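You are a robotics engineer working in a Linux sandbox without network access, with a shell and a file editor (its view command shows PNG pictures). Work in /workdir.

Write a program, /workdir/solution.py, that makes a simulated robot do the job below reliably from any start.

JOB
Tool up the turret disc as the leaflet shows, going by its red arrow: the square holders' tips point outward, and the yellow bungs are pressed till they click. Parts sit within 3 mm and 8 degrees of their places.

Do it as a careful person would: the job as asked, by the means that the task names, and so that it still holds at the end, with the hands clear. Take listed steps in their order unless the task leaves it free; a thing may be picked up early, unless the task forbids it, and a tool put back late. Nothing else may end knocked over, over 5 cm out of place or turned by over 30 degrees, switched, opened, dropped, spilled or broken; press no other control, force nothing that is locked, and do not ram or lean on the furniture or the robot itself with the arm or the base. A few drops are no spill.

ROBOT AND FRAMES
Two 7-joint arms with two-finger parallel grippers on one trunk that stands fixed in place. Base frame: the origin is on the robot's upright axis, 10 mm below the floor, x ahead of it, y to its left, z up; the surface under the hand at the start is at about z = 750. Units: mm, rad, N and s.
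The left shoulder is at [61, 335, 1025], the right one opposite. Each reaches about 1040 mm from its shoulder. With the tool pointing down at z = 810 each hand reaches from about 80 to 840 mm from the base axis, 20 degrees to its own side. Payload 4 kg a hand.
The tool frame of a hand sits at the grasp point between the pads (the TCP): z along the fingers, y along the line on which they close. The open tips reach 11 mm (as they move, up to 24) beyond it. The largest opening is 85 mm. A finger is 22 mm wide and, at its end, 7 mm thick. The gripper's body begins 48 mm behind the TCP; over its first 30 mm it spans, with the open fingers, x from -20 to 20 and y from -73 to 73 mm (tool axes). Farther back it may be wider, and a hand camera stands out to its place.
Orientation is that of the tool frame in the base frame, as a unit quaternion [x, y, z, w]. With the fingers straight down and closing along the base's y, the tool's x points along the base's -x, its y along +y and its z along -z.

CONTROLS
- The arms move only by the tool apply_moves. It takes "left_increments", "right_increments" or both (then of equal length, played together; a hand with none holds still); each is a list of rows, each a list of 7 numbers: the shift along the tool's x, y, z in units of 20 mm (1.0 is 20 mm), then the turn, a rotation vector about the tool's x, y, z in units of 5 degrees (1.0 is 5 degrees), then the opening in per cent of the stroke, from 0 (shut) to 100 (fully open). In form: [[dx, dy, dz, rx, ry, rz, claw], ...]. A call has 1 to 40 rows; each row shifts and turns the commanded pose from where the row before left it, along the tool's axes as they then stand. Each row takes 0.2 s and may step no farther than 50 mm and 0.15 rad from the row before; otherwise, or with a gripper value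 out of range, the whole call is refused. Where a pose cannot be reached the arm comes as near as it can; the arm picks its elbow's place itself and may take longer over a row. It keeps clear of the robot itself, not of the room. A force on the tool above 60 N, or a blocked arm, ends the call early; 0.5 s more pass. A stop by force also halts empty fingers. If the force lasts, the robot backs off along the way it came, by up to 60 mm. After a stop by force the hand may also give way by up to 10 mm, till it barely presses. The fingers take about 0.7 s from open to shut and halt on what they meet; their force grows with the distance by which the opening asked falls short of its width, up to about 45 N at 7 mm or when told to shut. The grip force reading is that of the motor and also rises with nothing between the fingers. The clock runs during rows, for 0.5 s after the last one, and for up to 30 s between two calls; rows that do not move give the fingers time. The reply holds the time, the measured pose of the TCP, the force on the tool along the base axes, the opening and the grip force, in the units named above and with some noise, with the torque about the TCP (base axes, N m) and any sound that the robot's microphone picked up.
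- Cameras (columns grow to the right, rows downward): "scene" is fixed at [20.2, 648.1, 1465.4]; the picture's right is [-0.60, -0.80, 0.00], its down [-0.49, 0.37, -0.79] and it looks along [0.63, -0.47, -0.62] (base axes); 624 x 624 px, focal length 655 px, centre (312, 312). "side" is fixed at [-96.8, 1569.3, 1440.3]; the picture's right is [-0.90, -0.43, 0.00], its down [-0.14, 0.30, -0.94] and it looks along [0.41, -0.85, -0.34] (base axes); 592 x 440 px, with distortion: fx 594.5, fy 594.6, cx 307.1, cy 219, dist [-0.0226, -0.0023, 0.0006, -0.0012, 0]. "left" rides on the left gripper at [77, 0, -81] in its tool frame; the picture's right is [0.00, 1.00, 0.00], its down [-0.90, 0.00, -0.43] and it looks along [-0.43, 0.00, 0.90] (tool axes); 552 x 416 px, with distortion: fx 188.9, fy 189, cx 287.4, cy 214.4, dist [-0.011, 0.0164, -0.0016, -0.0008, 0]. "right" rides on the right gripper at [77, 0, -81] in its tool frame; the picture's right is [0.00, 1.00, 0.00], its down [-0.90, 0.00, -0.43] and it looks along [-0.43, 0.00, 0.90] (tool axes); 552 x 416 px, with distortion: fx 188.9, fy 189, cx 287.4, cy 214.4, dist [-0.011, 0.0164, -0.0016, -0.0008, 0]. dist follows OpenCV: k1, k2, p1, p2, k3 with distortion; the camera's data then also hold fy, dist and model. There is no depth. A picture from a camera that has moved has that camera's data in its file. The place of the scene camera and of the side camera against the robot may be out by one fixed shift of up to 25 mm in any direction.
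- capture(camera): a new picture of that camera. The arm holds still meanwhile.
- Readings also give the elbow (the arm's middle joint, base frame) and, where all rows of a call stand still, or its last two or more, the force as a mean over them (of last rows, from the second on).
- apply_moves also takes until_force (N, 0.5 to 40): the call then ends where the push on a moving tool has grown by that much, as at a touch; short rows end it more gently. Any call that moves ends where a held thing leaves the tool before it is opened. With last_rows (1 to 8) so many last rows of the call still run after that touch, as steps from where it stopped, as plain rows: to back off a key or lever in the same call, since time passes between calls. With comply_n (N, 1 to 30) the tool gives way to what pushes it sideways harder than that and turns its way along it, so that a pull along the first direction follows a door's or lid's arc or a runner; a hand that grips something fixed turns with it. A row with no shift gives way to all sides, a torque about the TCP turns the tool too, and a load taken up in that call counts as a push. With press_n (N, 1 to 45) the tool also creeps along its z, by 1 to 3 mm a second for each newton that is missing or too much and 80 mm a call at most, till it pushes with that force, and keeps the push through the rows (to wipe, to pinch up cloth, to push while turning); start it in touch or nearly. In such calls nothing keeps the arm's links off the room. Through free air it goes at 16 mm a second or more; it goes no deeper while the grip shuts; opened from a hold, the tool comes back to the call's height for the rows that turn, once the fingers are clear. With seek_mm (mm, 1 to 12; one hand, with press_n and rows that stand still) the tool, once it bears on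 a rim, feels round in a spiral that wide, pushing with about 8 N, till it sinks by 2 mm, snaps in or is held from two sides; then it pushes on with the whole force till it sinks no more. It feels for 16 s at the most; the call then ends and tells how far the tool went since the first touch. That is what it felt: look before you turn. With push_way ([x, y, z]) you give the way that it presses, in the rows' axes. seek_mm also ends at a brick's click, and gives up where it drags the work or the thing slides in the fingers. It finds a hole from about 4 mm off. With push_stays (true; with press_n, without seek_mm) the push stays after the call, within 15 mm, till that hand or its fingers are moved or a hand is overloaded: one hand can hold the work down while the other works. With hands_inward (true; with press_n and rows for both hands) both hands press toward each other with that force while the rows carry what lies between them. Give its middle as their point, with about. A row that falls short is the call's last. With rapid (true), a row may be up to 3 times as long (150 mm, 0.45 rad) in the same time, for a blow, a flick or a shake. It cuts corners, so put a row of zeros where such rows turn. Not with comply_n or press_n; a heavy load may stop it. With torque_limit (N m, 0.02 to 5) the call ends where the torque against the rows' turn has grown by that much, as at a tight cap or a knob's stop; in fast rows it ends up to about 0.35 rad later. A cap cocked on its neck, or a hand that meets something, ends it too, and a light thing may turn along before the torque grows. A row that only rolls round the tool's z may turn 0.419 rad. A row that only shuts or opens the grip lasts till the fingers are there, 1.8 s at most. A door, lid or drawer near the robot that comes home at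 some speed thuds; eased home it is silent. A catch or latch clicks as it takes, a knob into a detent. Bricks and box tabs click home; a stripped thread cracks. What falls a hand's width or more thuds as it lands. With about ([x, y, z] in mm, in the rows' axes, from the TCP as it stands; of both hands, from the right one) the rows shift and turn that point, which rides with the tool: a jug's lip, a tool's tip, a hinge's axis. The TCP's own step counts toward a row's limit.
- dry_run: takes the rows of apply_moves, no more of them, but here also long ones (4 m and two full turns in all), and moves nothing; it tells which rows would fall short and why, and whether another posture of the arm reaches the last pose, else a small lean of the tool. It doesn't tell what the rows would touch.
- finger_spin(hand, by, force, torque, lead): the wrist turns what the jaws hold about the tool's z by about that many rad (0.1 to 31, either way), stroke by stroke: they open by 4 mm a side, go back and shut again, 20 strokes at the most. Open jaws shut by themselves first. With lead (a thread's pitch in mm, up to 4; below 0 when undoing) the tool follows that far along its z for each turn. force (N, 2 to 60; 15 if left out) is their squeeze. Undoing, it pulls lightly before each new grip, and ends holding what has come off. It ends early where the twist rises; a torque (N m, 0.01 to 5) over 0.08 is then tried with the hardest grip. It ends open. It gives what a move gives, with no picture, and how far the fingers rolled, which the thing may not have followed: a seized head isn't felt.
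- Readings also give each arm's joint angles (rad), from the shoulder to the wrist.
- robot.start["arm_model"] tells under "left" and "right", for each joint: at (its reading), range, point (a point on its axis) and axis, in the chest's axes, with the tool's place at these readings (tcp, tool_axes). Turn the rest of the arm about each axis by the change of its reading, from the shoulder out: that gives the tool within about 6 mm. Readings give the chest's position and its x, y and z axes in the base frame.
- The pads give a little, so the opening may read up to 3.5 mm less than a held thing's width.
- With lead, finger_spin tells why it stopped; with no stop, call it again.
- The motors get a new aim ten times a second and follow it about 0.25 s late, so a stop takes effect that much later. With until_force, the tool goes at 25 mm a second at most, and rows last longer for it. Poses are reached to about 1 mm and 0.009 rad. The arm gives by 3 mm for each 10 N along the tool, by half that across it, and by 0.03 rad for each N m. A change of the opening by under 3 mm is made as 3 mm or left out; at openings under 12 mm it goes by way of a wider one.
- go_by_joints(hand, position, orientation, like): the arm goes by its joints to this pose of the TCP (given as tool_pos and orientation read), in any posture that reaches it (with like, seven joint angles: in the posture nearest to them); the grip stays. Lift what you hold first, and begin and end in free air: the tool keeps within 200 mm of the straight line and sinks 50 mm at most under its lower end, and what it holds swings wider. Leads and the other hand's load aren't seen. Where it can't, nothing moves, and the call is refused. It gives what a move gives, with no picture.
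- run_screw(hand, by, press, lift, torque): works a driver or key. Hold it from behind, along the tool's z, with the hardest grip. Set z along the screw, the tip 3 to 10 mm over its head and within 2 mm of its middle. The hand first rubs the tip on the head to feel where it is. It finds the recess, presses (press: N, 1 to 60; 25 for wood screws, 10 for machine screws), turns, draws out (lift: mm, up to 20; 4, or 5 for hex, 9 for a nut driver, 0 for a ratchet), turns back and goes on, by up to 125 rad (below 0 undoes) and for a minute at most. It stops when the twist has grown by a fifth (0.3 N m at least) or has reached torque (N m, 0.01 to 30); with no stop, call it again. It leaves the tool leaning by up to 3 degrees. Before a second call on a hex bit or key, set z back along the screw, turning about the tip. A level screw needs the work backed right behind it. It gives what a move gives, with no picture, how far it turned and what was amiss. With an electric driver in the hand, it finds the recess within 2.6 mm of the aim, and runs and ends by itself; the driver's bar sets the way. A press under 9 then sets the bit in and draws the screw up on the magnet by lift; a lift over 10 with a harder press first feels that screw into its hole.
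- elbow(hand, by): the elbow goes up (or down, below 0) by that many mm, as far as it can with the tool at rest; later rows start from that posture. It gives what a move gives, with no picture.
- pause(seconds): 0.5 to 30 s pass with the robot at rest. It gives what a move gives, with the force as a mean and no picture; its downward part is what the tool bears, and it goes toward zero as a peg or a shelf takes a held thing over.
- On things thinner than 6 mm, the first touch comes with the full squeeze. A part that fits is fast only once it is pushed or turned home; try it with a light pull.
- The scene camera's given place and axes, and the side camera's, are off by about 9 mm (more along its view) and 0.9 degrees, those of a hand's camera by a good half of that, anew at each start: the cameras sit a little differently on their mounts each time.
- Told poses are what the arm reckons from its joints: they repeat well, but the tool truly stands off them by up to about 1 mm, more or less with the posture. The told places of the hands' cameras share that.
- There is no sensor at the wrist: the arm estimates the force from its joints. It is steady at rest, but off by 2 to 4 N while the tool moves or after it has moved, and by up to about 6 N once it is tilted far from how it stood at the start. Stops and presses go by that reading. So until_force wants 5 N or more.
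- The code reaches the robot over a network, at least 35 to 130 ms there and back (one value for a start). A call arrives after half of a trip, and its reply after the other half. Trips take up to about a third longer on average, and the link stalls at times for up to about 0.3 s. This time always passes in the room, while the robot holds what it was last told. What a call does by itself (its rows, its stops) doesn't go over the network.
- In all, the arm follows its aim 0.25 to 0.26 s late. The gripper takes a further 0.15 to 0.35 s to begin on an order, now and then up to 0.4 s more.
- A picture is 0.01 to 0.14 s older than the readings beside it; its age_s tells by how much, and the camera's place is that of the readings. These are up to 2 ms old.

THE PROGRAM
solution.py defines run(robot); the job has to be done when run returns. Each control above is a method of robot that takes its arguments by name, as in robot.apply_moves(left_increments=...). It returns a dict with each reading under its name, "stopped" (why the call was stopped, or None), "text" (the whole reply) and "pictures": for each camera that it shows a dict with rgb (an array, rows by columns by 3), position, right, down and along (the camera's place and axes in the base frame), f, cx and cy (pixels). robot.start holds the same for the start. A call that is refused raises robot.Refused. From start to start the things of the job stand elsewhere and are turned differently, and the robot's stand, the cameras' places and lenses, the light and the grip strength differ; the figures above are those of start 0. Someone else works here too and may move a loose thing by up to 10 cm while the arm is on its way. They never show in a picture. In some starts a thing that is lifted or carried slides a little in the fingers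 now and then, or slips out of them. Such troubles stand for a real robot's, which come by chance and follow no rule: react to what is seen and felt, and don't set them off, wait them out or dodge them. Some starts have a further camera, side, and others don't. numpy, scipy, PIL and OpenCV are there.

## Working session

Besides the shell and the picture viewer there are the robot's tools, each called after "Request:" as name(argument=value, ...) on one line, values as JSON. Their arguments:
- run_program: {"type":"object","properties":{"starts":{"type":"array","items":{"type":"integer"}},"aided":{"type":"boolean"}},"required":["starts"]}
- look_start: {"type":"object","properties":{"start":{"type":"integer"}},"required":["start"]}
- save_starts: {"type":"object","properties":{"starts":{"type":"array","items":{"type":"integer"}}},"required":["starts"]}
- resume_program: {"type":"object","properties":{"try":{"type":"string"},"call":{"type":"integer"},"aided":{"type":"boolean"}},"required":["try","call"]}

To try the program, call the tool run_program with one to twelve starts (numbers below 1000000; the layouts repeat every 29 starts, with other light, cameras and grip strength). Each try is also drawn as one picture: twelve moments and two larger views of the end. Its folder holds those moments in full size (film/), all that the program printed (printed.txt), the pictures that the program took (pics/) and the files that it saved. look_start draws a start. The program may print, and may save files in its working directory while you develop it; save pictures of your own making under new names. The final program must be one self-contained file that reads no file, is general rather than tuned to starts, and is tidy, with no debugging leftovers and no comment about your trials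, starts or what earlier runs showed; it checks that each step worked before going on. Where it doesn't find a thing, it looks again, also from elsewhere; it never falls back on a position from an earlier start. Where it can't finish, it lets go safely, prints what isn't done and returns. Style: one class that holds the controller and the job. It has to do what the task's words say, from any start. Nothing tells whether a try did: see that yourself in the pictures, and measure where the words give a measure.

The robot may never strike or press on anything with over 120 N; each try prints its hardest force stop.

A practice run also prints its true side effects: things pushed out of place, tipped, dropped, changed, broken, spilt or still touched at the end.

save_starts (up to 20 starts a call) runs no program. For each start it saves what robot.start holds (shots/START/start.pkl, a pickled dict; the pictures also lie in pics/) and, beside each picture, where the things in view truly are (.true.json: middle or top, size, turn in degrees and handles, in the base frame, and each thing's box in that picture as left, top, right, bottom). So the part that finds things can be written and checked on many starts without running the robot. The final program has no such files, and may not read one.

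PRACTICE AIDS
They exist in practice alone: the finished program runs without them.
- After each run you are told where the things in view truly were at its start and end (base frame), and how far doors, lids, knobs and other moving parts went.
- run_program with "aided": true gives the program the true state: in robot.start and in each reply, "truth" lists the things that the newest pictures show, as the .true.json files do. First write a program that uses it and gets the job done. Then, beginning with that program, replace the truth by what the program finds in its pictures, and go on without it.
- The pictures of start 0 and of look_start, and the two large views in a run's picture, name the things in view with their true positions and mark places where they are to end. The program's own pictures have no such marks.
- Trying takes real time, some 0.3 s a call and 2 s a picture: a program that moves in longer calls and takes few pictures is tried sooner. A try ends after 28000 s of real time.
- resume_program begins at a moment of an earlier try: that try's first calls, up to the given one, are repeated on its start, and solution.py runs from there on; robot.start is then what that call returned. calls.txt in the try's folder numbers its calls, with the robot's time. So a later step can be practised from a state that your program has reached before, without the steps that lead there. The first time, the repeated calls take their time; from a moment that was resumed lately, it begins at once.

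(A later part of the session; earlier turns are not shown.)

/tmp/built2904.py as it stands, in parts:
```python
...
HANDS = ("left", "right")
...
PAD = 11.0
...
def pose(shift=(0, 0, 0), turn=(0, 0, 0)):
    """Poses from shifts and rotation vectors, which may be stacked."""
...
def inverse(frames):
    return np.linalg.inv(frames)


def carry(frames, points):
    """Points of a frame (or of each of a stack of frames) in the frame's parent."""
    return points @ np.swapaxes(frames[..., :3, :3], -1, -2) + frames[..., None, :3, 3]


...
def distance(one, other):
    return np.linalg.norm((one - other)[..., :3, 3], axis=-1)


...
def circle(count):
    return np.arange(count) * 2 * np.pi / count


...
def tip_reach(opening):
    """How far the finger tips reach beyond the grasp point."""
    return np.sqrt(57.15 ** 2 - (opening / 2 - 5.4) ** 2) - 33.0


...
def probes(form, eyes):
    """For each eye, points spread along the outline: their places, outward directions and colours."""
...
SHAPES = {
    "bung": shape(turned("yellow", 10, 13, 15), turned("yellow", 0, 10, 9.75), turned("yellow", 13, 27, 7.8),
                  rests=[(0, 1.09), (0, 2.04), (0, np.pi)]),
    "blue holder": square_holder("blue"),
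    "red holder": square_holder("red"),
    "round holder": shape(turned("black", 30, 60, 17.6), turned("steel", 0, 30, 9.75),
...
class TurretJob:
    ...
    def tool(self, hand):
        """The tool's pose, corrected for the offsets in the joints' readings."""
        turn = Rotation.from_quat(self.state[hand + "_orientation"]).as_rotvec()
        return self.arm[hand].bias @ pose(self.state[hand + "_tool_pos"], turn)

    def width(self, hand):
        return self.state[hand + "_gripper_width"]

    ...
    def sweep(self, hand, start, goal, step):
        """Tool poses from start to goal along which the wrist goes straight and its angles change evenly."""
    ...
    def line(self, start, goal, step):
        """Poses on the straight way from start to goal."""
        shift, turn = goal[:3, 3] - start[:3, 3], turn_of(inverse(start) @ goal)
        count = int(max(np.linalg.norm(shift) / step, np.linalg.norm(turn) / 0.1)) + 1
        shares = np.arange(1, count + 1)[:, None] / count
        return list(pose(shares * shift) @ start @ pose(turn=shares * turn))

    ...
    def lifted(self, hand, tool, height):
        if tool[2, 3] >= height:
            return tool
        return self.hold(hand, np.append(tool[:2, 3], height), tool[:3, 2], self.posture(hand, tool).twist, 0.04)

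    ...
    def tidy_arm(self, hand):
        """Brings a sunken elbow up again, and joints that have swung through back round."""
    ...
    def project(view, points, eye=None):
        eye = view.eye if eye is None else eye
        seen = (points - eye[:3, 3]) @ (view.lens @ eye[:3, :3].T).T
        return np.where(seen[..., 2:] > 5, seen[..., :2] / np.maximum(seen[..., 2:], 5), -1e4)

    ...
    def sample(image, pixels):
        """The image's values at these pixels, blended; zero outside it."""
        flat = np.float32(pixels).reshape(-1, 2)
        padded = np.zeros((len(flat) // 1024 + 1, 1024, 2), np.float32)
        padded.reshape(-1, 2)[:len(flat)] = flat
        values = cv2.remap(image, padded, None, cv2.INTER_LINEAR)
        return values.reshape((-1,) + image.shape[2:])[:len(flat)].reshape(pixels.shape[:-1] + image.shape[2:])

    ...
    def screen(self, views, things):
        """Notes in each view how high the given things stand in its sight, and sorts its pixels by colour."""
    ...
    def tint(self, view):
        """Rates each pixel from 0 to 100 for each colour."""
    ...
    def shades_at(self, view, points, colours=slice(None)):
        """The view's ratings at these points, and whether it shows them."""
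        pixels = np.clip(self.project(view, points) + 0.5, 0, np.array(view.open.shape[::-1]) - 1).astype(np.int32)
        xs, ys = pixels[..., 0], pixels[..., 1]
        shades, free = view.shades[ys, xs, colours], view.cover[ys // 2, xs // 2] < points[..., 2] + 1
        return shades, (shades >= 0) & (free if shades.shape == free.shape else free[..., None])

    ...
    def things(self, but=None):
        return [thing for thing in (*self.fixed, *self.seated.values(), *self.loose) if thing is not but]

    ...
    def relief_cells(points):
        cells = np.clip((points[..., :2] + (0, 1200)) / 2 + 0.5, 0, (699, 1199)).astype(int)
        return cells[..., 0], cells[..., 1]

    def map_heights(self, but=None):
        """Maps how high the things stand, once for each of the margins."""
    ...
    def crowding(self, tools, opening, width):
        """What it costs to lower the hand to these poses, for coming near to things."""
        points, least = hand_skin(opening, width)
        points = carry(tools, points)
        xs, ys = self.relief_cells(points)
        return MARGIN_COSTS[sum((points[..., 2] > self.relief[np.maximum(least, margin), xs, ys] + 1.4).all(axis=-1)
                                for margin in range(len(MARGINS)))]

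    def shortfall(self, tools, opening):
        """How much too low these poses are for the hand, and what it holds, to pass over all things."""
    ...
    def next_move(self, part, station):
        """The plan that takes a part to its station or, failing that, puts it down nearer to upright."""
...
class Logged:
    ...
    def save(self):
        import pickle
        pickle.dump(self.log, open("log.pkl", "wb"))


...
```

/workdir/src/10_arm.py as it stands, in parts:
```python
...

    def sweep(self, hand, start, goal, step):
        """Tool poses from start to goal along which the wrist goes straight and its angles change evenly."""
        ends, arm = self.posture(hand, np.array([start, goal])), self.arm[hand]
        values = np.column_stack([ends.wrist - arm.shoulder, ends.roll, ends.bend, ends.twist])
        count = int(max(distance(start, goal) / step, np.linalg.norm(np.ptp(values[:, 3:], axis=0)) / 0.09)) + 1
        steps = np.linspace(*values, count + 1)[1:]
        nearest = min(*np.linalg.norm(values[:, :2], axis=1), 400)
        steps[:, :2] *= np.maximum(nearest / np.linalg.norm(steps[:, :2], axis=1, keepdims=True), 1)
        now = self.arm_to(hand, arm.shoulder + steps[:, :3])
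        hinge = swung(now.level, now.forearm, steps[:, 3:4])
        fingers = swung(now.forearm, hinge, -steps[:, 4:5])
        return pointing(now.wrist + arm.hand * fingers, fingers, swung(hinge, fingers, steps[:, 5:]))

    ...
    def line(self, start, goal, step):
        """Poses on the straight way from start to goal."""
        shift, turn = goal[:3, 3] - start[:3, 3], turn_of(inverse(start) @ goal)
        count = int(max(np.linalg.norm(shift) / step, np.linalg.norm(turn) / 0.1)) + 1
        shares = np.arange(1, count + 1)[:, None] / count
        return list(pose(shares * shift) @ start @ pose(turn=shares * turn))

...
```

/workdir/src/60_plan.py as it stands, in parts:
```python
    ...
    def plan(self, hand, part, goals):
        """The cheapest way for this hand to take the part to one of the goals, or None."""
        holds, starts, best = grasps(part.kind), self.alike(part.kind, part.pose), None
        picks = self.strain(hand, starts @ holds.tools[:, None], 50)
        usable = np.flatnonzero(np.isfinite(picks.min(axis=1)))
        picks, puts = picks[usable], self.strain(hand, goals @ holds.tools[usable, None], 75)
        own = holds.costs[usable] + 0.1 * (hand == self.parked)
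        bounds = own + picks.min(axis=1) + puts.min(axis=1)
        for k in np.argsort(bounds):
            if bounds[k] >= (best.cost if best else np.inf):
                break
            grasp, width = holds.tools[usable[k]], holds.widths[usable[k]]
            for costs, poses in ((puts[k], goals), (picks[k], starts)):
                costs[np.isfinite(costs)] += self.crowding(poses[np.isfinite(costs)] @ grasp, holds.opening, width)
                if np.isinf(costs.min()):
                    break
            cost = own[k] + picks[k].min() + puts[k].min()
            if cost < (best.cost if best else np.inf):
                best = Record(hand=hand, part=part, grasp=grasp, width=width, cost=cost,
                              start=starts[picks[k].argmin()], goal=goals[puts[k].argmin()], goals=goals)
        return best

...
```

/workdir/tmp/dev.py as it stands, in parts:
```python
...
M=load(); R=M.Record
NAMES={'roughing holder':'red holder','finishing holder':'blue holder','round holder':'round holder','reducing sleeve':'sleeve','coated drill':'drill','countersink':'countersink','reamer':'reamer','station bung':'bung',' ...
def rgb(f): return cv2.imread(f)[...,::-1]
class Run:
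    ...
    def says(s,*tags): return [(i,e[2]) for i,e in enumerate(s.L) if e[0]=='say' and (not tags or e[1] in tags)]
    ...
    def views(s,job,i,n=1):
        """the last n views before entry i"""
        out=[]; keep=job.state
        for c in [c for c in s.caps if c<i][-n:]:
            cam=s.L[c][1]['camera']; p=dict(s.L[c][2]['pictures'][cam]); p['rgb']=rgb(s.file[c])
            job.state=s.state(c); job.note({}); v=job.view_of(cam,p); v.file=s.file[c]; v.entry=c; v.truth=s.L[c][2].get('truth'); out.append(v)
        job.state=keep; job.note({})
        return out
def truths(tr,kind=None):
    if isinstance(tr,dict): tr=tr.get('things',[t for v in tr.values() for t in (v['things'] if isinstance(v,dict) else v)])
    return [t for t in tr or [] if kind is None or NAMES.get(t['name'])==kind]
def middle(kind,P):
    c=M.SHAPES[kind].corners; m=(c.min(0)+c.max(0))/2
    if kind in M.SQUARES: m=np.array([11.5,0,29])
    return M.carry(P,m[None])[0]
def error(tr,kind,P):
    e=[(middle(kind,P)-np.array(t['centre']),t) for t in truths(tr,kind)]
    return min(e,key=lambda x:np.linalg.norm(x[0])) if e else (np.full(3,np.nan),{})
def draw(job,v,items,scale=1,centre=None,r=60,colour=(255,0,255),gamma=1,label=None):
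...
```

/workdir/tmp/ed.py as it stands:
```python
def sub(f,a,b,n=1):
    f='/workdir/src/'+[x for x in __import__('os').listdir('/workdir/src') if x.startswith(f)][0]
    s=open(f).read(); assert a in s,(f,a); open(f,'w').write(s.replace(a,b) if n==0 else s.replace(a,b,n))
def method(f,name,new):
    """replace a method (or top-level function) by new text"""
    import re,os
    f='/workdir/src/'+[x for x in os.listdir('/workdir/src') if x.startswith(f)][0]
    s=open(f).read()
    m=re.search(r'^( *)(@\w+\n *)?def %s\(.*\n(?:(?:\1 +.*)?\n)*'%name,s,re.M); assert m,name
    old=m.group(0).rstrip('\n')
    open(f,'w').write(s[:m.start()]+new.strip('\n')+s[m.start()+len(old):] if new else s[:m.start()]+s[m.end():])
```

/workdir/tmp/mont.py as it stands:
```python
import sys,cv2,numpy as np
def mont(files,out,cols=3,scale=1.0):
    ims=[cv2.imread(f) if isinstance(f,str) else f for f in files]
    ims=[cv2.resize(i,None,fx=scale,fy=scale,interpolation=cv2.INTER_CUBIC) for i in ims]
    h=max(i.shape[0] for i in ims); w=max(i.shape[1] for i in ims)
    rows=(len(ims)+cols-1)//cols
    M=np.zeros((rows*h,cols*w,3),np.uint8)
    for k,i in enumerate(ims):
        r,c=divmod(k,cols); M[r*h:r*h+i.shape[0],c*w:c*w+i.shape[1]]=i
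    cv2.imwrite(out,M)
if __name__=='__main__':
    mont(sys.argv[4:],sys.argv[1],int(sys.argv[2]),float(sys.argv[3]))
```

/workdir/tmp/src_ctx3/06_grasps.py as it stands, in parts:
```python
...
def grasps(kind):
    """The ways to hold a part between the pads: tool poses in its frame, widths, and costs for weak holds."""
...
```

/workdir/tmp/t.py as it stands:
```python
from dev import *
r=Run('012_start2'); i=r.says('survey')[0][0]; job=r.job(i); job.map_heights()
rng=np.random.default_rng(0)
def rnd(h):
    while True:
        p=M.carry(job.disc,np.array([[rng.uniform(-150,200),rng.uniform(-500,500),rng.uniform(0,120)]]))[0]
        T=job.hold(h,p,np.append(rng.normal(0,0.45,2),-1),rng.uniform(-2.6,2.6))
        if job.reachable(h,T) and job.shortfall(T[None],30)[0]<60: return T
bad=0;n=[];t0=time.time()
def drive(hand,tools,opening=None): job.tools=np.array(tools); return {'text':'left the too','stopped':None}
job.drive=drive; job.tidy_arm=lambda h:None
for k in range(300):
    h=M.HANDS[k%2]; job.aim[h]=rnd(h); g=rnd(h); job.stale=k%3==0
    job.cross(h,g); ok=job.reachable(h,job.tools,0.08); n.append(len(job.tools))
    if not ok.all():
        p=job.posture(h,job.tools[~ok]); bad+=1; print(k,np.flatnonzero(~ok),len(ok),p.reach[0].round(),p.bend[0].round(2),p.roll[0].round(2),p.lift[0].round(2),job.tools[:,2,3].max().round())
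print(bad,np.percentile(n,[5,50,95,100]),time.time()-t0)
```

View /workdir/tmp/a.png

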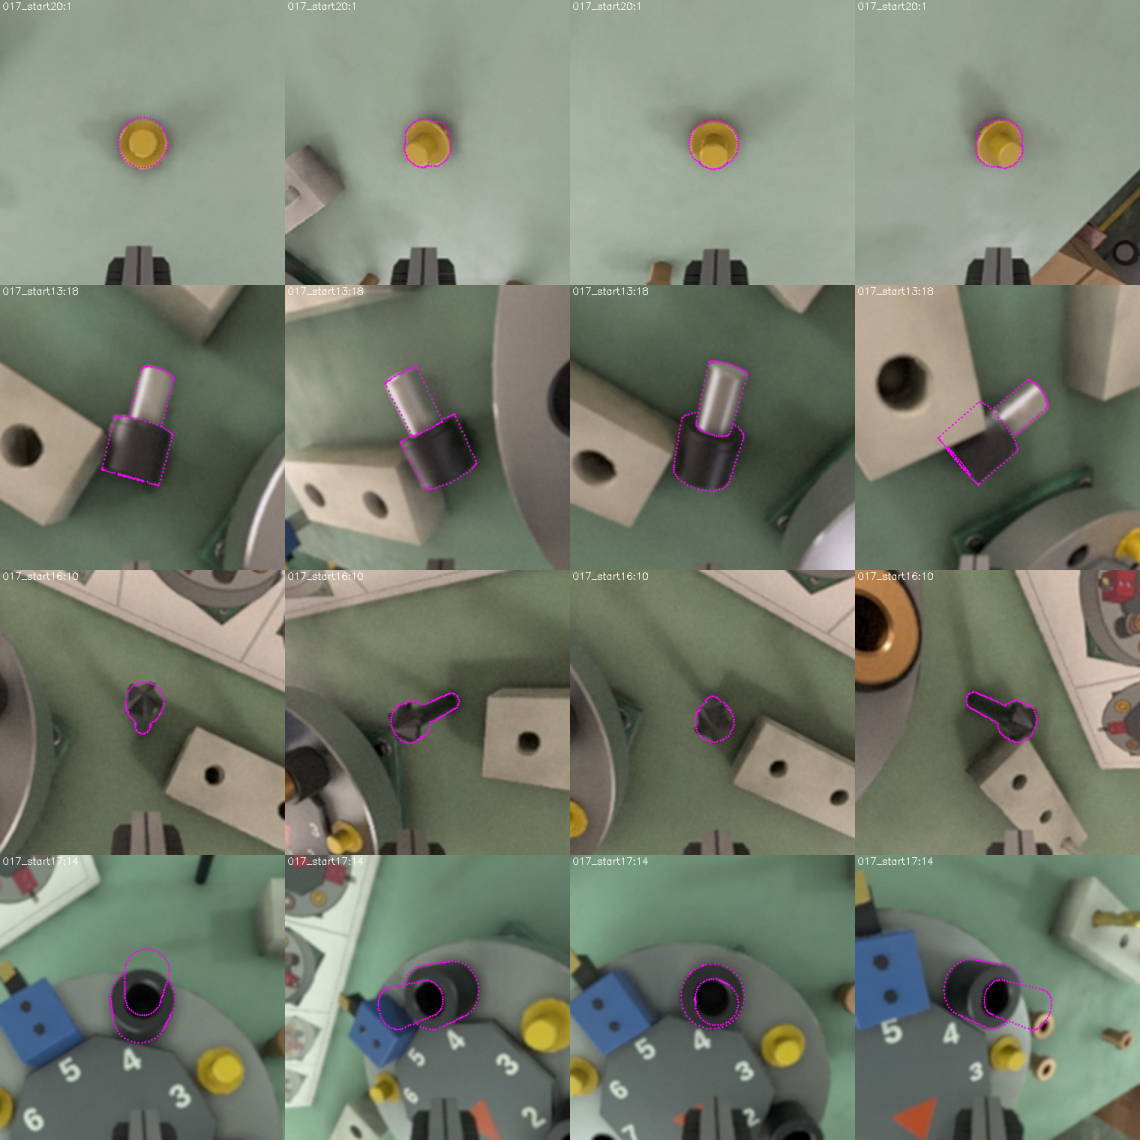

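```bash
cd /workdir/tmp; cat > s3.py <<'EOF'
from dev import *
# parts that a survey missed
for name in sys.argv[1:]:
  for d in sorted(glob.glob('/workdir/runs/'+name)):
    r=Run(d); out={}; ns=0
    for n,(i,kw) in enumerate(r.says('survey')):
        tr={}; ns+=1; W=kw['world']
        for c in [c for c in r.caps if c<i][-kw['views']:]:
            for t in truths(r.L[c][2].get('truth')): tr[t['name'],tuple(t['centre'])]=t
        for t in tr.values():
            k=NAMES.get(t['name']); c=np.array(t['centre'])
            if k in(None,'leaflet') or c[2]<600: continue
            ds=lambda L:min([np.linalg.norm(middle(k,x.pose)-c) for x in L if x.kind==k]+[999])
            if ds(W['seated'].values())<5: continue
            a,b=ds(W['loose']+W['fixed']),ds(W['doubts'])
            if a>(8 if 'block' in k else 20): out.setdefault((k,tuple((M.carry(M.inverse(W['disc']),c[None])[0]/3).round().astype(int).tolist()),t.get('tilt')),[]).append('%d:%.0f/%.0f'%(n,a,b))
    print(r.name,ns)
    for k,v in out.items(): print('   ',k[0],np.array(k[1])*3,k[2],' '.join(v[:8]))
EOF
python s3.py '017*' '012*'; python - <<'EOF'
from dev import *
r=Run('017_start12'); print(truths(r.L[r.caps[-1]][2]['truth'],'reamer'))
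EOF
```

```text
017_start12 8
    reamer [-129  267   -6] 0 6:36/2
017_start13 53
    sleeve [-60  66   9] 97 20:352/999 21:350/305 22:351/388 23:176/999 24:176/999 25:175/999 29:243/999 30:242/304
    round holder [  27 -171  -48] 90 22:24/105 25:28/999 31:26/999 34:29/86 37:27/183 40:28/999 46:28/999 49:27/999
    sleeve [-60  66   9] 98 50:999/999 51:999/306 52:999/999
    sleeve [-60  60  36] 7 50:999/999 51:999/301 52:999/999
017_start16 9
    blue holder [  99 -135  -51] 55 2:26/999
    drill [ 6 63 15] 81 5:578/55
    countersink [-99 138 -27] 0 8:130/2
    reamer [-87 309  -6] 0 8:999/236
017_start17 9
017_start20 6
017_start8 5
012_start0 5
    reamer [ -6 -51  39] 63 2:999/33 3:84/75 4:73/164
012_start1 3
012_start2 2
012_start3 1
012_start4 2
012_start6 1
[{'name': 'reamer', 'centre': [766.0, -150.0, 755.0], 'size': [16.0, 16.0, 110.0], 'yaw': -13.0, 'tilt': 88, 'foot_top_z': [743.0, 766.0]}]
```

```bash
cd /workdir/runs; grep -A9 'round holder station=4' 017_start13/notes.txt | cut -c1-150 | head -24; grep -A40 'lost t=698' 017_start13/notes.txt | cut -c1-130 | head -24;  grep -B8 'noplan t=432' 017_start13/notes.txt | cut -c1-130
```

```text
plan t=1652 c788 kind=round holder station=4 hand=right cost=1.29 tilts=0.0 0.0 30.0 30.0
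sight t=1671 c791 kind=round holder score=0.72 match=0.70 shift=1.3 0.3
grip t=1677 c794 width=35.60 want=35.20
wide t=1684 c797 kind=round holder old=0.36 new=0.67
hold t=1684 c797 kind=round holder score=0.47 match=0.67 shift=0.4 -3.1 turn=-0.030
taker t=1684 c797 kind=station score=0.000 match=0.000 shift=0.0 0.0
in t=1690 c799 off=1.2 -0.6 0.3 clicked=False
seated t=1694 c802 kind=round holder score=0.55 match=0.76 shift=0.2 -0.1 -0.4 home=True
survey t=1731 c829 views=13 fixed=5 loose=8 wanted=9
survey t=1780 c856 views=13 fixed=5 loose=8 wanted=9
!lost t=698 c328 kind=blue holder width=0.000 z=101.44
survey t=740 c356 views=13 fixed=5 loose=12 wanted=12
inspect t=772 c365 views=4 loose=1 kind=blue holder score=0.61 match=0.64 tilt=90.00
plan t=772 c365 kind=blue holder station=None hand=right cost=4.39 tilts=90.0 0.0 30.0 60.0
sight t=778 c367 kind=blue holder score=0.68 match=0.66 shift=0.1 -0.0
grip t=785 c370 width=36.00 want=36.00
hold t=795 c374 kind=blue holder score=0.68 match=0.66 shift=-0.8 -0.2 turn=0.003
down t=799 c376 off=0.7 -0.2 0.4
plan t=803 c378 kind=blue holder station=5 hand=right cost=1.08 tilts=0.0 0.0 0.0 0.0
sight t=816 c382 kind=blue holder score=-0.061 match=0.059 shift=-0.2 0.1
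inspect t=835 c390 views=4 loose=1 kind=blue holder score=0.63 match=0.58 tilt=90.00
plan t=835 c390 kind=blue holder station=None hand=right cost=4.37 tilts=90.0 0.0 30.0 60.0
sight t=840 c392 kind=blue holder score=0.69 match=0.64 shift=0.4 -0.1
grip t=847 c395 width=36.00 want=36.00
hold t=858 c399 kind=blue holder score=0.64 match=0.56 shift=-0.4 -0.2 turn=0.001
down t=861 c401 off=0.4 0.1 0.7
plan t=866 c403 kind=blue holder station=5 hand=right cost=1.09 tilts=0.0 0.0 0.0 0.0
sight t=877 c406 kind=blue holder score=-0.024 match=0.025 shift=-0.2 0.0
inspect t=895 c414 views=4 loose=1 kind=blue holder score=0.68 match=0.59 tilt=90.00
plan t=895 c414 kind=blue holder station=None hand=right cost=4.15 tilts=90.0 0.0 45.0 45.0
sight t=906 c417 kind=blue holder score=0.54 match=0.52 shift=0.1 -0.2
grip t=912 c420 width=36.00 want=36.00
hold t=920 c423 kind=blue holder score=-0.027 match=0.39 shift=-0.3 0.2 turn=0.002
down t=924 c425 off=-0.5 -0.2 1.3
plan t=389 c182 kind=bung station=6 hand=right cost=1.04 tilts=0.0 0.0 0.0 0.0
sight t=403 c185 kind=bung score=0.79 match=0.88 shift=-0.2 -0.2
grip t=409 c188 width=16.00 want=15.60
hold t=417 c191 kind=bung score=0.67 match=0.63 shift=-0.0 -0.5 turn=-0.000
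taker t=417 c191 kind=station score=0.64 match=0.64 shift=0.1 0.0
in t=421 c193 off=0.1 -0.1 6.5 clicked=False
press t=428 c196 off=0.5 -0.1 -0.5 clicked=True force=-0.4 0.8 26.8 stop=
seated t=432 c199 kind=bung score=0.66 match=0.59 shift=-0.0 0.0 0.3 home=True
!noplan t=432 c199 kind=bung parts=1
```

```bash
cd /workdir/tmp; cat > t1.py <<'EOF'
from dev import *
r=Run(sys.argv[1]); seen={}; last=''
for i,e in enumerate(r.L):
    if e[0]=='say': last=e[2]['line'][:60]
    elif isinstance(e[2],dict):
        for t in truths(e[2].get('truth'),sys.argv[2]):
            c=np.array(t['centre']); key=next((k for k in seen if np.abs(c-k[:3]).max()<3 and abs(k[3]-t.get('tilt',0))<4),None)
            if key is None: key=(*c,t.get('tilt',0)); seen[key]=[last,last,t['yaw']]
            seen[key][1]=last
for k,v in seen.items(): print(np.array(k),v[2],v[0],' ... ',v[1][:30])
EOF
python t1.py 017_start13 'round holder'; python t1.py 017_start13 'blue holder'; python t1.py 017_start16 'drill block';python t1.py 017_start20 'short block'; python t1.py 017_start17 'short block'
```

```text
[672. 170. 766.   0.] -128.0   ...  sight t=1671 c791 kind=round h
[694.  70. 766.   0.] -3.0   ...  sight t=1480 c688 kind=round h
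[663. -63. 766.   0.] 18.0   ...  sight t=1273 c578 kind=round h
[663. -63. 780.   0.] 18.0 grip t=1279 c581 width=36.00 want=35.20  ...  grip t=1279 c581 width=36.00 w
[ 578. -268.  866.    0.] 95.0 grip t=1279 c581 width=36.00 want=35.20  ...  grip t=1279 c581 width=36.00 w
[ 315. -383.  656.   57.] 170.0 grip t=1279 c581 width=36.00 want=35.20  ...  grip t=1279 c581 width=36.00 w
[ 489. -461.   21.  105.] -109.0 grip t=1279 c581 width=36.00 want=35.20  ...  grip t=1279 c581 width=36.00 w
[ 483. -460.   13.   87.] -95.0 grip t=1279 c581 width=36.00 want=35.20  ...  seated t=5200 c2487 kind=drill
[694.  69. 780.   0.] -3.0 grip t=1486 c691 width=36.00 want=35.20  ...  grip t=1486 c691 width=36.00 w
[ 578. -268.  869.    1.] 22.0 grip t=1486 c691 width=36.00 want=35.20  ...  grip t=1486 c691 width=36.00 w
[ 579. -267.  838.    1.] 22.0 taker t=1492 c694 kind=station score=0.59 match=0.76 shift=0  ...  taker t=1492 c694 kind=station
[ 578. -266.  802.    0.] 22.0 taker t=1492 c694 kind=station score=0.59 match=0.76 shift=0  ...  seated t=5200 c2487 kind=drill
[671. 171. 781.   0.] -128.0 grip t=1677 c794 width=35.60 want=35.20  ...  grip t=1677 c794 width=35.60 w
[ 692. -286.  865.    1.] 163.0 grip t=1677 c794 width=35.60 want=35.20  ...  grip t=1677 c794 width=35.60 w
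[ 689. -286.  836.    2.] 163.0 taker t=1684 c797 kind=station score=0.000 match=0.000 shift  ...  taker t=1684 c797 kind=station
[ 689. -287.  802.    0.] 163.0 taker t=1684 c797 kind=station score=0.000 match=0.000 shift  ...  sight t=1875 c895 kind=round h
[ 689. -287.  847.    1.] 164.0 grip t=1881 c898 width=36.00 want=35.20  ...  grip t=1881 c898 width=36.00 w
[ 659. -142.  869.    3.] -113.0 grip t=1881 c898 width=36.00 want=35.20  ...  grip t=1881 c898 width=36.00 w
[ 662. -141.  840.    2.] -113.0 taker t=1887 c901 kind=station score=0.57 match=0.56 shift=0  ...  taker t=1887 c901 kind=station
[ 661. -141.  831.    2.] -112.0 taker t=1887 c901 kind=station score=0.57 match=0.56 shift=0  ...  in t=1891 c903 off=0.9 0.0 27.
[653. -47. 752.  76.] -73.0 press t=1896 c905 off=1.3 0.6 27.0 clicked=False force=-1.1   ...  press t=1896 c905 off=1.3 0.6 
[649. -47. 754.  90.] -81.0 press t=1896 c905 off=1.3 0.6 27.0 clicked=False force=-1.1   ...  seated t=5200 c2487 kind=drill
[481. -27. 765.   0.] 104.0   ...  sight t=441 c202 kind=blue hol
[481. -28. 780.   0.] 103.0 grip t=446 c205 width=36.00 want=36.00  ...  grip t=446 c205 width=36.00 wa
[492. -41. 850.   1.] 97.0 grip t=446 c205 width=36.00 want=36.00  ...  grip t=446 c205 width=36.00 wa
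[498. -48. 765.   3.] 90.0 grip t=446 c205 width=36.00 want=36.00  ...  sight t=538 c250 kind=blue hol
[498. -47. 779.   0.] 90.0 grip t=544 c253 width=36.00 want=36.00  ...  grip t=544 c253 width=36.00 wa
[497. -47. 819.   0.] 90.0 grip t=544 c253 width=36.00 want=36.00  ...  grip t=544 c253 width=36.00 wa
[546.  -2. 754.  90.] 77.0 grip t=544 c253 width=36.00 want=36.00  ...  sight t=632 c298 kind=blue hol
[547.  -2. 798.  90.] 77.0 grip t=638 c301 width=36.00 want=36.00  ...  grip t=638 c301 width=36.00 wa
[ 492. -579.  783.   90.] 59.0 grip t=638 c301 width=36.00 want=36.00  ...  grip t=638 c301 width=36.00 wa
[ 495. -578.  761.   90.] 60.0 hold t=646 c304 kind=blue holder score=0.63 match=0.63 shift  ...  hold t=646 c304 kind=blue hold
[ 494. -579.  754.   90.] 60.0 hold t=646 c304 kind=blue holder score=0.63 match=0.63 shift  ...  sight t=677 c318 kind=blue hol
[ 494. -579.  768.   90.] 60.0 grip t=683 c321 width=36.00 want=36.00  ...  grip t=683 c321 width=36.00 wa
[ 463. -527.  783.   73.] 97.0 grip t=683 c321 width=36.00 want=36.00  ...  grip t=683 c321 width=36.00 wa
[ 481. -494.  754.   90.] 70.0 grip t=683 c321 width=36.00 want=36.00  ...  sight t=778 c367 kind=blue hol
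[ 481. -493.  769.   90.] 70.0 grip t=785 c370 width=36.00 want=36.00  ...  grip t=785 c370 width=36.00 wa
[ 426. -592.  789.    1.] 165.0 grip t=785 c370 width=36.00 want=36.00  ...  grip t=785 c370 width=36.00 wa
[ 426. -592.  772.    1.] 165.0 hold t=795 c374 kind=blue holder score=0.68 match=0.66 shift  ...  hold t=795 c374 kind=blue hold
[ 426. -592.  765.    1.] 165.0 hold t=795 c374 kind=blue holder score=0.68 match=0.66 shift  ...  down t=799 c376 off=0.7 -0.2 0
[ 441. -544.  754.   90.] 115.0 down t=799 c376 off=0.7 -0.2 0.4  ...  sight t=840 c392 kind=blue hol
[ 441. -545.  769.   90.] 115.0 grip t=847 c395 width=36.00 want=36.00  ...  grip t=847 c395 width=36.00 wa
[ 489. -607.  788.    0.] 165.0 grip t=847 c395 width=36.00 want=36.00  ...  grip t=847 c395 width=36.00 wa
[ 489. -608.  771.    0.] 165.0 hold t=858 c399 kind=blue holder score=0.64 match=0.56 shift  ...  hold t=858 c399 kind=blue hold
[ 489. -608.  765.    0.] 165.0 hold t=858 c399 kind=blue holder score=0.64 match=0.56 shift  ...  down t=861 c401 off=0.4 0.1 0.
[ 507. -553.  754.   90.] 137.0 down t=861 c401 off=0.4 0.1 0.7  ...  sight t=906 c417 kind=blue hol
[ 507. -554.  768.   90.] 137.0 grip t=912 c420 width=36.00 want=36.00  ...  grip t=912 c420 width=36.00 wa
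[ 446. -535.  788.    1.] -135.0 grip t=912 c420 width=36.00 want=36.00  ...  grip t=912 c420 width=36.00 wa
[ 447. -535.  771.    1.] -135.0 hold t=920 c423 kind=blue holder score=-0.027 match=0.39 shi  ...  hold t=920 c423 kind=blue hold
[ 446. -534.  765.    1.] -135.0 hold t=920 c423 kind=blue holder score=-0.027 match=0.39 shi  ...  down t=924 c425 off=-0.5 -0.2 
[ 403. -482.  754.   90.] -143.0 down t=924 c425 off=-0.5 -0.2 1.3  ...  sight t=1047 c478 kind=blue ho
[ 403. -481.  768.   90.] -143.0 grip t=1052 c481 width=36.00 want=36.00  ...  grip t=1052 c481 width=36.00 w
[589. 269. 786.   0.] 135.0 grip t=1052 c481 width=36.00 want=36.00  ...  grip t=1052 c481 width=36.00 w
[589. 269. 770.   0.] 135.0 hold t=1064 c485 kind=blue holder score=0.44 match=0.55 shif  ...  hold t=1064 c485 kind=blue hol
[589. 269. 765.   0.] 135.0 hold t=1064 c485 kind=blue holder score=0.44 match=0.55 shif  ...  sight t=1081 c491 kind=blue ho
[588. 269. 779.   0.] 135.0 grip t=1088 c494 width=36.00 want=36.00  ...  grip t=1088 c494 width=36.00 w
[559. 193. 790.   1.] 165.0 grip t=1088 c494 width=36.00 want=36.00  ...  grip t=1088 c494 width=36.00 w
[559. 193. 772.   1.] 165.0 hold t=1092 c497 kind=blue holder score=0.66 match=0.49 shif  ...  hold t=1092 c497 kind=blue hol
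[559. 193. 765.   1.] 165.0 hold t=1092 c497 kind=blue holder score=0.66 match=0.49 shif  ...  seated t=5200 c2487 kind=drill
[ 716. -219.  755.    0.] -97.0   ...  inspect t=1516 c698 views=4 lo
[ 736. -212.  755.    0.] -87.0 survey t=1559 c726 views=13 fixed=5 loose=1 wanted=2  ...  survey t=1559 c726 views=13 fi
[ 735. -216.  755.    0.] -88.0 survey t=1559 c726 views=13 fixed=5 loose=1 wanted=2  ...  !noplan t=1594 c736 kind=count
[513. 283. 764.   0.] -88.0   ...  grip t=767 c303 width=36.00 wa
[507. 282. 764.   0.] -84.0 grip t=767 c303 width=36.00 want=35.20  ...  seated t=1439 c633 kind=reamer
[551. 298. 762.   0.] -83.0   ...  grip t=772 c342 width=36.00 wa
[552. 305. 762.   0.] -83.0 grip t=772 c342 width=36.00 want=36.00  ...  seated t=1863 c831 kind=counte
```

```bash
cd /workdir/tmp; cat > t2.py <<'EOF'
from dev import *
r=Run(sys.argv[1]); n=-1; a,b=int(sys.argv[3]),int(sys.argv[4])
for i,e in enumerate(r.L):
    if e[0]=='say':
        if a<=n<=b: print('   ',e[2]['line'][:110])
        continue
    n+=1
    if a<=n<=b and isinstance(e[2],dict):
        h='left' if 'left' in str(e[1])[:30] else 'right'; s=e[2]
        if h+'_tool_pos' not in s: continue
        ts=sorted(truths(s.get('truth'),sys.argv[2]),key=lambda t:np.linalg.norm(np.array(t['centre'])-s[h+'_tool_pos']))
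        print(n,e[0][:5],'%.1f'%s['t'],np.array(s[h+'_tool_pos']).round(),s[h+'_gripper_width'],np.array(s[h+'_ft_force']).round(),[(t['centre'],t.get('tilt')) for t in ts[:1]],s.get('heard') or '',str(s['stopped'] or '')[25:60])
EOF
python t2.py 017_start13 'blue holder' 375 381;python t2.py 017_start13 'blue holder' 401 404; python - <<'EOF'
from dev import *
r=Run('017_start13')
for i,kw in r.says('plan'):
    if 'c365' in kw['line'] or 'c414' in kw['line']: p=kw['plan']; print(p.grasp,p.goal@p.grasp)
EOF
```

```text
375 apply 796.7 [ 432. -613.  775.] 36.0 [-2.  2. -3.] [([426.0, -592.0, 772.0], 1)]  
376 apply 799.1 [ 433. -612.  768.] 36.0 [-3.  2. -2.] [([426.0, -592.0, 765.0], 1)]  and): the force on the tool changed
    down t=799 c376 off=0.7 -0.2 0.4
377 apply 800.9 [ 433. -612.  768.] 47.2 [-3.  2.  1.] [([426.0, -592.0, 765.0], 0)]  
378 apply 803.3 [ 433. -612.  828.] 47.2 [-2.  2.  1.] [([441.0, -544.0, 754.0], 90)]  
    plan t=803 c378 kind=blue holder station=5 hand=right cost=1.08 tilts=0.0 0.0 0.0 0.0
379 apply 812.0 [ 405. -600.  853.] 47.2 [-0.  1. -1.] [([441.0, -544.0, 754.0], 90)]  
380 apply 814.4 [ 432. -612.  835.] 47.2 [-0.  0. -1.] [([441.0, -544.0, 754.0], 90)]  
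381 elbow 815.7 [ 432. -612.  835.] 47.2 [-0.  0. -1.] [([441.0, -544.0, 754.0], 90)]  
401 apply 861.4 [ 496. -628.  768.] 36.0 [-3.  2. -2.] [([489.0, -608.0, 765.0], 0)]  and): the force on the tool changed
    down t=861 c401 off=0.4 0.1 0.7
402 apply 863.6 [ 496. -628.  768.] 47.2 [-3.  2.  1.] [([489.0, -608.0, 765.0], 0)]  
403 apply 866.0 [ 496. -628.  828.] 47.2 [-3.  2.  1.] [([507.0, -553.0, 754.0], 90)]  
    plan t=866 c403 kind=blue holder station=5 hand=right cost=1.09 tilts=0.0 0.0 0.0 0.0
404 apply 874.8 [ 472. -618.  854.] 47.2 [-2.  0.  1.] [([507.0, -553.0, 754.0], 90)]  
[[-0.   -1.   -0.    0.  ]
 [-0.5   0.   -0.87 18.17]
 [ 0.87  0.   -0.5  31.1 ]
 [ 0.    0.    0.    1.  ]] [[   0.13    0.97    0.22  432.26]
 [   0.48   -0.26    0.84 -611.59]
 [   0.87    0.     -0.5   766.63]
 [   0.      0.      0.      1.  ]]
[[ 0.    1.   -0.    0.  ]
 [ 0.71 -0.   -0.71 16.3 ]
 [-0.71  0.   -0.71 31.92]
 [ 0.    0.    0.    1.  ]] [[   0.5    -0.71   -0.5   466.24]
 [  -0.5    -0.71    0.5  -537.67]
 [  -0.71    0.     -0.71  767.45]
 [   0.      0.      0.      1.  ]]
```

```bash
cd /workdir/tmp; cat > d1.py <<'EOF'
from dev import *
rows=[]
for d in sorted(glob.glob('/workdir/runs/01[267]*')):
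    r=Run(d); ss=r.says('survey')[:4]+r.says('inspect')[:25]
    for i,kw in ss:
        if not kw['views']: continue
        job=r.job(i); vs=r.views(job,i,kw['views']); tr=[t for v in vs for t in truths(v.truth)]
        ths=[th for th in kw['loose'] if th.kind in('round holder','countersink','reamer') and np.linalg.norm(error(tr,th.kind,th.pose)[0])<3.5]
        if not ths: continue
        job.screen(vs,job.fixed+list(job.seated.values()))
        for v in vs:
            job.tint(v)
            logs=np.log(cv2.GaussianBlur(v.rgb,(0,0),0.7)+6); tones=np.dstack([logs[...,0]-logs[...,1],logs[...,2]-logs[...,1],logs.mean(2)])
            grey=np.median(tones[(v.open==0)&(v.rgb.min(axis=2)>10)],axis=0); g=job.green[v.camera][:2]-grey[:2]
            F=np.dstack([tones[...,2]-job.green[v.camera][2],(tones[...,:2]-grey[:2])@g/(g@g)]).astype('f')
            for th in ths:
                eye=M.carry(M.inverse(th.pose),v.eye[None,:3,3]); 
                if np.linalg.norm(eye)>380: continue
                p=M.probes(M.SHAPES[th.kind],eye)[0]; a,b=(M.carry(th.pose,p[:,:3]+s*p[:,3:6]) for s in(-2.5,2.5))
                ok=job.shades_at(v,a,0)[1]&job.shades_at(v,b,0)[1]
                rows.append(np.column_stack([job.sample(F,job.project(v,a)),job.sample(F,job.project(v,b)),p[:,6],np.full(48,['round holder','countersink','reamer'].index(th.kind))])[ok])
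A=np.concatenate(rows); np.save('tones.npy',A); ims=[]
for k,c in((0,3),(1,3),(0,2),(2,2)):
    a=A[(A[:,5]==k)&(A[:,4]==c)]; im=np.zeros((300,300,3))
    for ch,cols in((2,a[:,:2]),(1,a[:,2:4])):
        H=np.histogram2d(-cols[:,0],cols[:,1],bins=60,range=((-1,2),(-1,2)))[0]; im[...,ch]=cv2.resize(np.sqrt(H/H.max()),(300,300),interpolation=0)
    im[::100]=im[:,::100]=0.4; ims.append(np.uint8(im*255))
mont(ims,'a.png',4,1)
EOF
time python d1.py
```

```text
real	1m19.229s
user	1m58.055s
sys	0m1.274s
```

View /workdir/tmp/a.png

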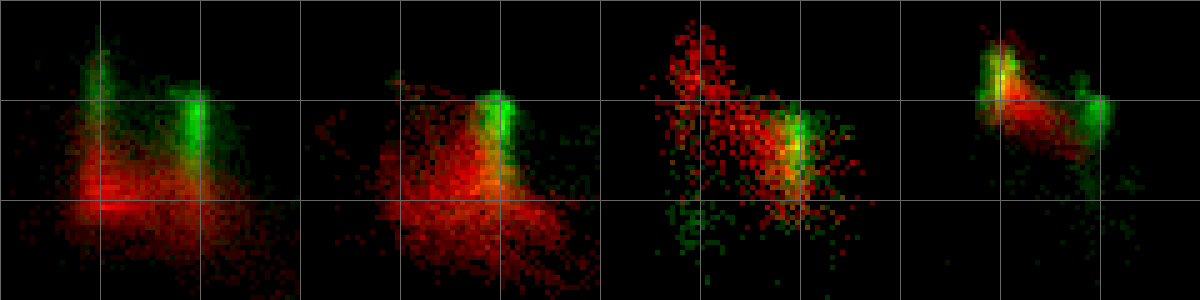

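```bash
cd /workdir/runs; grep -B1 '!lost' 01[126]*/notes.txt | cut -c1-130 | grep -v '^--'; cd ../tmp; cat > k1.py <<'EOF'
from dev import *
# drops: height, place and travel
for name in sys.argv[1:]:
  for d in sorted(glob.glob('/workdir/runs/'+name)):
    r=Run(d)
    for i,kw in r.says('!lost'):
        job=r.job(i); h=M.HANDS[job.parked=='left']; p=job.tool(h)[:3,3]; k=kw['kind']
        nx=[(j,s) for j,s in r.says('survey') if j>i]
        if not nx: continue
        tr=[t for c in [c for c in r.caps if i<c<nx[0][0]] for t in truths(r.L[c][2].get('truth'),k)]
        tr=[t for t in tr if all(np.linalg.norm(middle(k,x.pose)-t['centre'])>6 for x in job.things() if x.kind==k)]
        inj=any(j>i-3 and j<i for j,_ in r.says('inject'))
        loc=M.carry(M.inverse(job.disc),p[None])[0]
        e=M.carry(M.inverse(job.disc),np.array([tr[0]['centre']]))[0] if tr else np.full(3,np.nan)
        print('%s %-6s %s z=%3.0f r=%3.0f -> %4.0f'%(r.name[9:],k[:6],'i' if inj else 'N',kw['z']-80*inj,np.linalg.norm(loc[:2]),np.linalg.norm((e-loc)[:2])),e.round(),tr[0].get('tilt') if tr else '')
EOF
python k1.py '01[267]*' | sort -k2,2 -k4,4
```

```text
011_start4/notes.txt-grip t=209 c83 width=15.90 want=15.60 miss=0.0 -0.0 0.4
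011_start4/notes.txt:!lost t=211 c84 width=0.000 text=tion: [0.2, -0.0, 1025.1] | chest axes: [[1.0, 0.0, -0.0001], [0.0, 1.0, 0.0
011_start4/notes.txt-!cross t=403 c166 hand=right miss=249.31 text=.0, -97.7, 1239.0] | right joints allow a turn about the tool's
011_start4/notes.txt:!lost t=403 c166 width=0.000 text=[0.1, -0.0, 1025.1] | chest axes: [[1.0, 0.0, 0.0], [0.0, 1.0, 0.0], [0.0, 
011_start4/notes.txt-grip t=674 c291 width=26.60 want=26.60 miss=-0.1 0.0 0.5
011_start4/notes.txt:!lost t=676 c292 width=0.000 text=st position: [0.1, -0.0, 1025.1] | chest axes: [[1.0, 0.0, 0.0], [0.0, 1.0,
012_start0/notes.txt-grip t=514 c241 width=22.80 want=21.80
012_start0/notes.txt:!lost t=517 c243 kind=countersink width=0.000 z=124.48
012_start0/notes.txt-grip t=632 c296 width=15.60 want=15.20
012_start0/notes.txt:!lost t=638 c298 kind=reamer width=0.000 z=140.57
012_start1/notes.txt-grip t=361 c170 width=35.60 want=35.20
012_start1/notes.txt:!lost t=365 c172 kind=round holder width=0.000 z=106.50
012_start2/notes.txt-grip t=289 c136 width=36.00 want=35.20
012_start2/notes.txt:!lost t=292 c138 kind=round holder width=0.000 z=97.86
016_start8/notes.txt-grip t=724 c274 width=36.10 want=35.20
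016_start8/notes.txt:!lost t=728 c276 kind=round holder width=0.000 z=97.14
13 blue h i z= 21 r=373 ->   57 [110. 299. -48.] 90
13 blue h i z= 86 r=202 ->   79 [ 136. -197.  -48.] 90
13 blue h i z= 88 r=202 ->   25 [ 175. -144.  -37.] 0
16 blue h i z= 91 r=135 ->   35 [  99. -135.  -50.] 55
17 blue h i z= 88 r=185 ->   82 [144. -80. -48.] 90
8 blue h i z= 94 r= 79 ->  105 [110. -97. -35.] 90
8 blue h i z= 96 r= 79 ->   64 [  -6. -134.  -47.] 90
12 bung   i z= 72 r= 80 ->    0 [ 56. -56.  12.] 0
13 bung   i z= 97 r= 54 ->   59 [105.  40. -51.] 150
17 bung   i z= 47 r=242 ->  118 [178.  17. -54.] 117
17 bung   i z= 68 r=466 ->   89 [  93. -521.  -54.] 117
17 bung   i z= 90 r=124 ->   11 [  79. -107.  -54.] 115
20 bung   i z= 99 r=325 ->  186 [ 44. 453. -52.] 0
16 bung   i z=100 r= 28 ->   83 [24. 84. 14.] 115
12 bung   i z=103 r= 81 ->    3 [ 55. -56.  12.] 2
0 counte N z=124 r=255 ->   42 [114. 259. -56.] 84
17 counte i z=139 r=232 ->   29 [-173.  192.  -57.] 84
8 counte i z=184 r=120 ->  371 [-126.  371. -795.] 84
16 drill  N z= 92 r= 30 ->   34 [ 5. 63. 14.] 81
20 drill  i z= 25 r=309 ->   21 [141. 261. -59.] 90
20 drill  i z=107 r=114 ->   89 [137.  37. -59.] 90
8 drill  i z=142 r= 79 ->  159 [120. 201. -59.] 90
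20 drill  i z=143 r= 83 ->  114 [ 11. 163. -59.] 90
16 drill  i z=144 r= 80 ->   43 [13. 57. 15.] 90
16 drill  i z=153 r= 56 ->  183 [-25. 216. -59.] 90
12 reamer i z=108 r=144 ->   47 [-93. 121. -59.] 88
0 reamer N z=141 r= 61 ->   13 [ -5. -52.  38.] 63
13 red ho i z= 99 r= 91 ->  137 [ 131. -155.  -48.] 90
12 round  i z= 52 r=165 ->  100 [136. -56. -49.] 90
17 round  i z= 37 r=540 ->  575 [ 766. -186. -747.] 77
17 round  i z= 89 r=149 ->  nan [nan nan nan] 
2 round  N z= 98 r=163 ->  121 [-204. -190.  -35.] 180
8 round  N z= 97 r=126 ->   41 [-145.  -72.  -27.] 0
13 round  i z=101 r= 81 ->  215 [ 114.  265. -789.] 87
12 round  i z=105 r=143 ->   62 [  12. -205.  -49.] 90
20 round  i z=106 r=252 ->  nan [nan nan nan] 
1 round  N z=107 r=106 ->  126 [ -21. -127.  -48.] 90
16 round  i z=107 r= 82 ->  126 [ 148. -139.  -47.] 90
13 sleeve N z= 44 r=343 ->  294 [-61.  67.  10.] 97
13 sleeve i z= 18 r=245 ->  218 [-61.  67.  10.] 97
13 sleeve i z= 26 r=283 ->  250 [-61.  67.  10.] 97
13 sleeve i z= 70 r=252 ->  273 [-61.  67.  10.] 97
12 sleeve i z=108 r=120 ->   32 [128.  79. -54.] 81
13 sleeve i z=108 r=308 ->  240 [-61.  67.  10.] 97
13 sleeve N z=111 r=178 ->  nan [nan nan nan] 
13 sleeve i z=132 r= 81 ->   11 [-61.  67.  10.] 97
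13 sleeve i z=156 r=249 ->  213 [-61.  67.  10.] 97
```

```bash
cd /workdir/tmp; cat > e.py <<'EOF'
from ed import *
method('10','route','')
method('50','cross','''
    def route(self, hand, goal, opening):
        """Poses that lead to the goal over all things, and no higher than they ask."""
        stride = 2 if self.held else 4
        tools = np.array([self.aim[hand], *self.sweep(hand, self.aim[hand], goal, stride)])
        apart = np.maximum(np.abs(np.subtract.outer(range(len(tools)), range(len(tools)))) - stride / 2, 0)
        for _ in range(2):
            heights = np.max(tools[:, 2, 3] + self.shortfall(tools, opening) - 10 * apart, axis=1)
            tools = np.array([self.lifted(hand, tool, height) for tool, height in zip(tools, heights)])
        up, down = ([self.lifted(hand, end, height) for height in np.arange(end[2, 3], top[2, 3] - 0.1, 10 * stride)]
                    for end, top in ((self.aim[hand], tools[0]), (goal, tools[-1])))
        corners = [*up, *tools[::stride], *down[::-1]]
        return [tool for here, there in zip(corners, corners[1:]) for tool in self.line(here, there, 44.0)]

    def cross(self, hand, goal, opening=None):
        """Takes the hand over all things to the goal. Tells whether it got there."""
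        reply = self.drive(hand, self.route(hand, goal, max(opening or 0, self.width(hand))), opening)
        miss = distance(goal, self.tool(hand))
        if miss > 10 and "left the too" not in reply["text"]: self.say("!cross", hand=hand, miss=miss, stop=reply["stopped"], odd=str([k for k in reply if "leant" in k or "short" in k or "reach" in k]))  #D
        self.tidy_arm(hand)
        return miss < 10
''')
sub('10','def sweep(self, hand, start, goal, step):','def sweep(self, hand, start, goal, stride):')
sub('10','''        """Tool poses from start to goal along which the wrist goes straight and its angles change evenly."""''','''        """Tool poses, stride of them to a row, along which the wrist goes straight and its angles change evenly."""''')
sub('10','''        count = int(max(distance(start, goal) / step, np.linalg.norm(np.ptp(values[:, 3:], axis=0)) / 0.09)) + 1
        steps = np.linspace(*values, count + 1)[1:]''','''        rows = int(max(distance(start, goal) / 10 / stride, np.linalg.norm(np.ptp(values[:, 3:], axis=0)) / 0.11)) + 1
        steps = np.linspace(*values, rows * stride + 1)[1:]''')
sub('10','np.linalg.norm(turn) / 0.1)','np.linalg.norm(turn) / 0.125)')
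sub('60','''                costs[np.isfinite(costs)] += self.crowding(poses[np.isfinite(costs)] @ grasp, holds.opening, width)
''','''                tools = poses[np.isfinite(costs)] @ grasp
                costs[np.isfinite(costs)] += np.where(snags(part.kind, grasp, tools), np.inf,
                                                      self.crowding(tools, holds.opening, width))
''')
open('/workdir/src/06_grasps.py','a').write('''

def snags(kind, grasp, tools):
    """For each tool pose, whether the open fingers would catch on the part as they go straight up or down."""
    corners = carry(inverse(grasp), SHAPES[kind].corners)
    corners = corners[np.abs(corners[:, 1]) > grasps(kind).opening / 2 - 2]
    swept = corners - np.multiply.outer(np.arange(0, 60, 3), tools[:, None, 2, :3])
    return ((np.abs(swept[..., 0]) < PAD + 1.5) & (swept[..., 2] < tip_reach(0))).any(axis=(0, 2))
''')
EOF
python e.py; python t.py; python - <<'EOF'
from dev import *
r=Run('017_start8')
for i,kw in r.says('plan')[:14]:
    job=r.job(i); s=[p for p in job.loose if p.kind=='sleeve' and abs(p.pose[0,3]-777)<8]
    if s:
        m=job.next_move(s[0],None); print(kw['line'][:50],s[0].sure,round(s[0].score,2),m and round(m.cost,2),M.distance(s[0].pose,kw['plan'].goal).round())
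EOF
```

```text
0 [10.  24.  49.2 85. ] 13.359826803207397
plan t=138 c62 kind=bung station=3 hand=right cost True 0.74 None 148.0
plan t=175 c78 kind=bung station=6 hand=right cost True 0.74 None 115.0
plan t=216 c94 kind=bung station=8 hand=left cost= True 0.74 None 206.0
plan t=255 c111 kind=blue holder station=5 hand=ri True 0.74 None 59.0
plan t=361 c160 kind=blue holder station=None hand True 0.71 None 431.0
plan t=398 c174 kind=blue holder station=5 hand=ri True 0.71 None 60.0
plan t=444 c185 kind=blue holder station=5 hand=ri True 0.71 None 60.0
plan t=548 c233 kind=blue holder station=None hand True 0.75 None 430.0
plan t=585 c246 kind=blue holder station=5 hand=le True 0.75 None 63.0
plan t=640 c263 kind=red holder station=1 hand=lef True 0.75 None 210.0
plan t=673 c276 kind=round holder station=2 hand=l True 0.75 None 189.0
plan t=700 c289 kind=round holder station=4 hand=r True 0.75 None 84.0
plan t=747 c303 kind=round holder station=7 hand=r True 0.75 None 162.0
plan t=770 c316 kind=sleeve station=2 hand=right c True 0.75 None 197.0
```

```bash
cd /workdir/tmp; ls -t | head -70 | tr '\n' ' '; python - <<'EOF'
from dev import *
r=Run('017_start8'); i,kw=r.says('plan')[0]; job=r.job(i); s=[p for p in job.loose if p.kind=='sleeve' and abs(p.pose[0,3]-777)<8][0]
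job.map_heights(but=s); c=job.relief_cells(s.pose[:3,3]); H=job.relief[0][c[0]-60:c[0]+60,c[1]-60:c[1]+60]-job.bench
im=cv2.applyColorMap(np.uint8(np.clip(H*3,0,255)),cv2.COLORMAP_JET); im=cv2.resize(im,None,fx=3,fy=3,interpolation=0); cv2.circle(im,(181,181),20,(255,255,255),1)
j,k2=r.says('survey')[0]; vs=sorted(r.views(job,j,13),key=lambda v:np.linalg.norm(v.eye[:2,3]-s.pose[:2,3]))
mont([im]+[draw(job,v,[('disc',job.disc)],2,s.pose[:3,3],90) for v in vs[:2]],'a.png',3,1)
EOF
```

```text
e.py k1.py a.png tones.npy d1.py t2.py t1.py s3.py r1.py s2.py dev.py logwrap.py c3.py c2.py c1.py inject.py t.py src_ctx3 v3.py j1.py exp_head.py b1.py m1.py v2.py ed.py s1.py h1.py v1.py built.py t7.py o1.txt o2.txt t6.py g28.png g26.png t5.py t4.py run4.sh col.pkl t3.py collect.py mont.py hand.py base.py geo.py x.pkl cal1.py b.png lay.png m.png truth.py m24.png m18.png m12.png m6.png m0.png leaf0.png sc3.png sc2.png sc1.png sc0.png 
```

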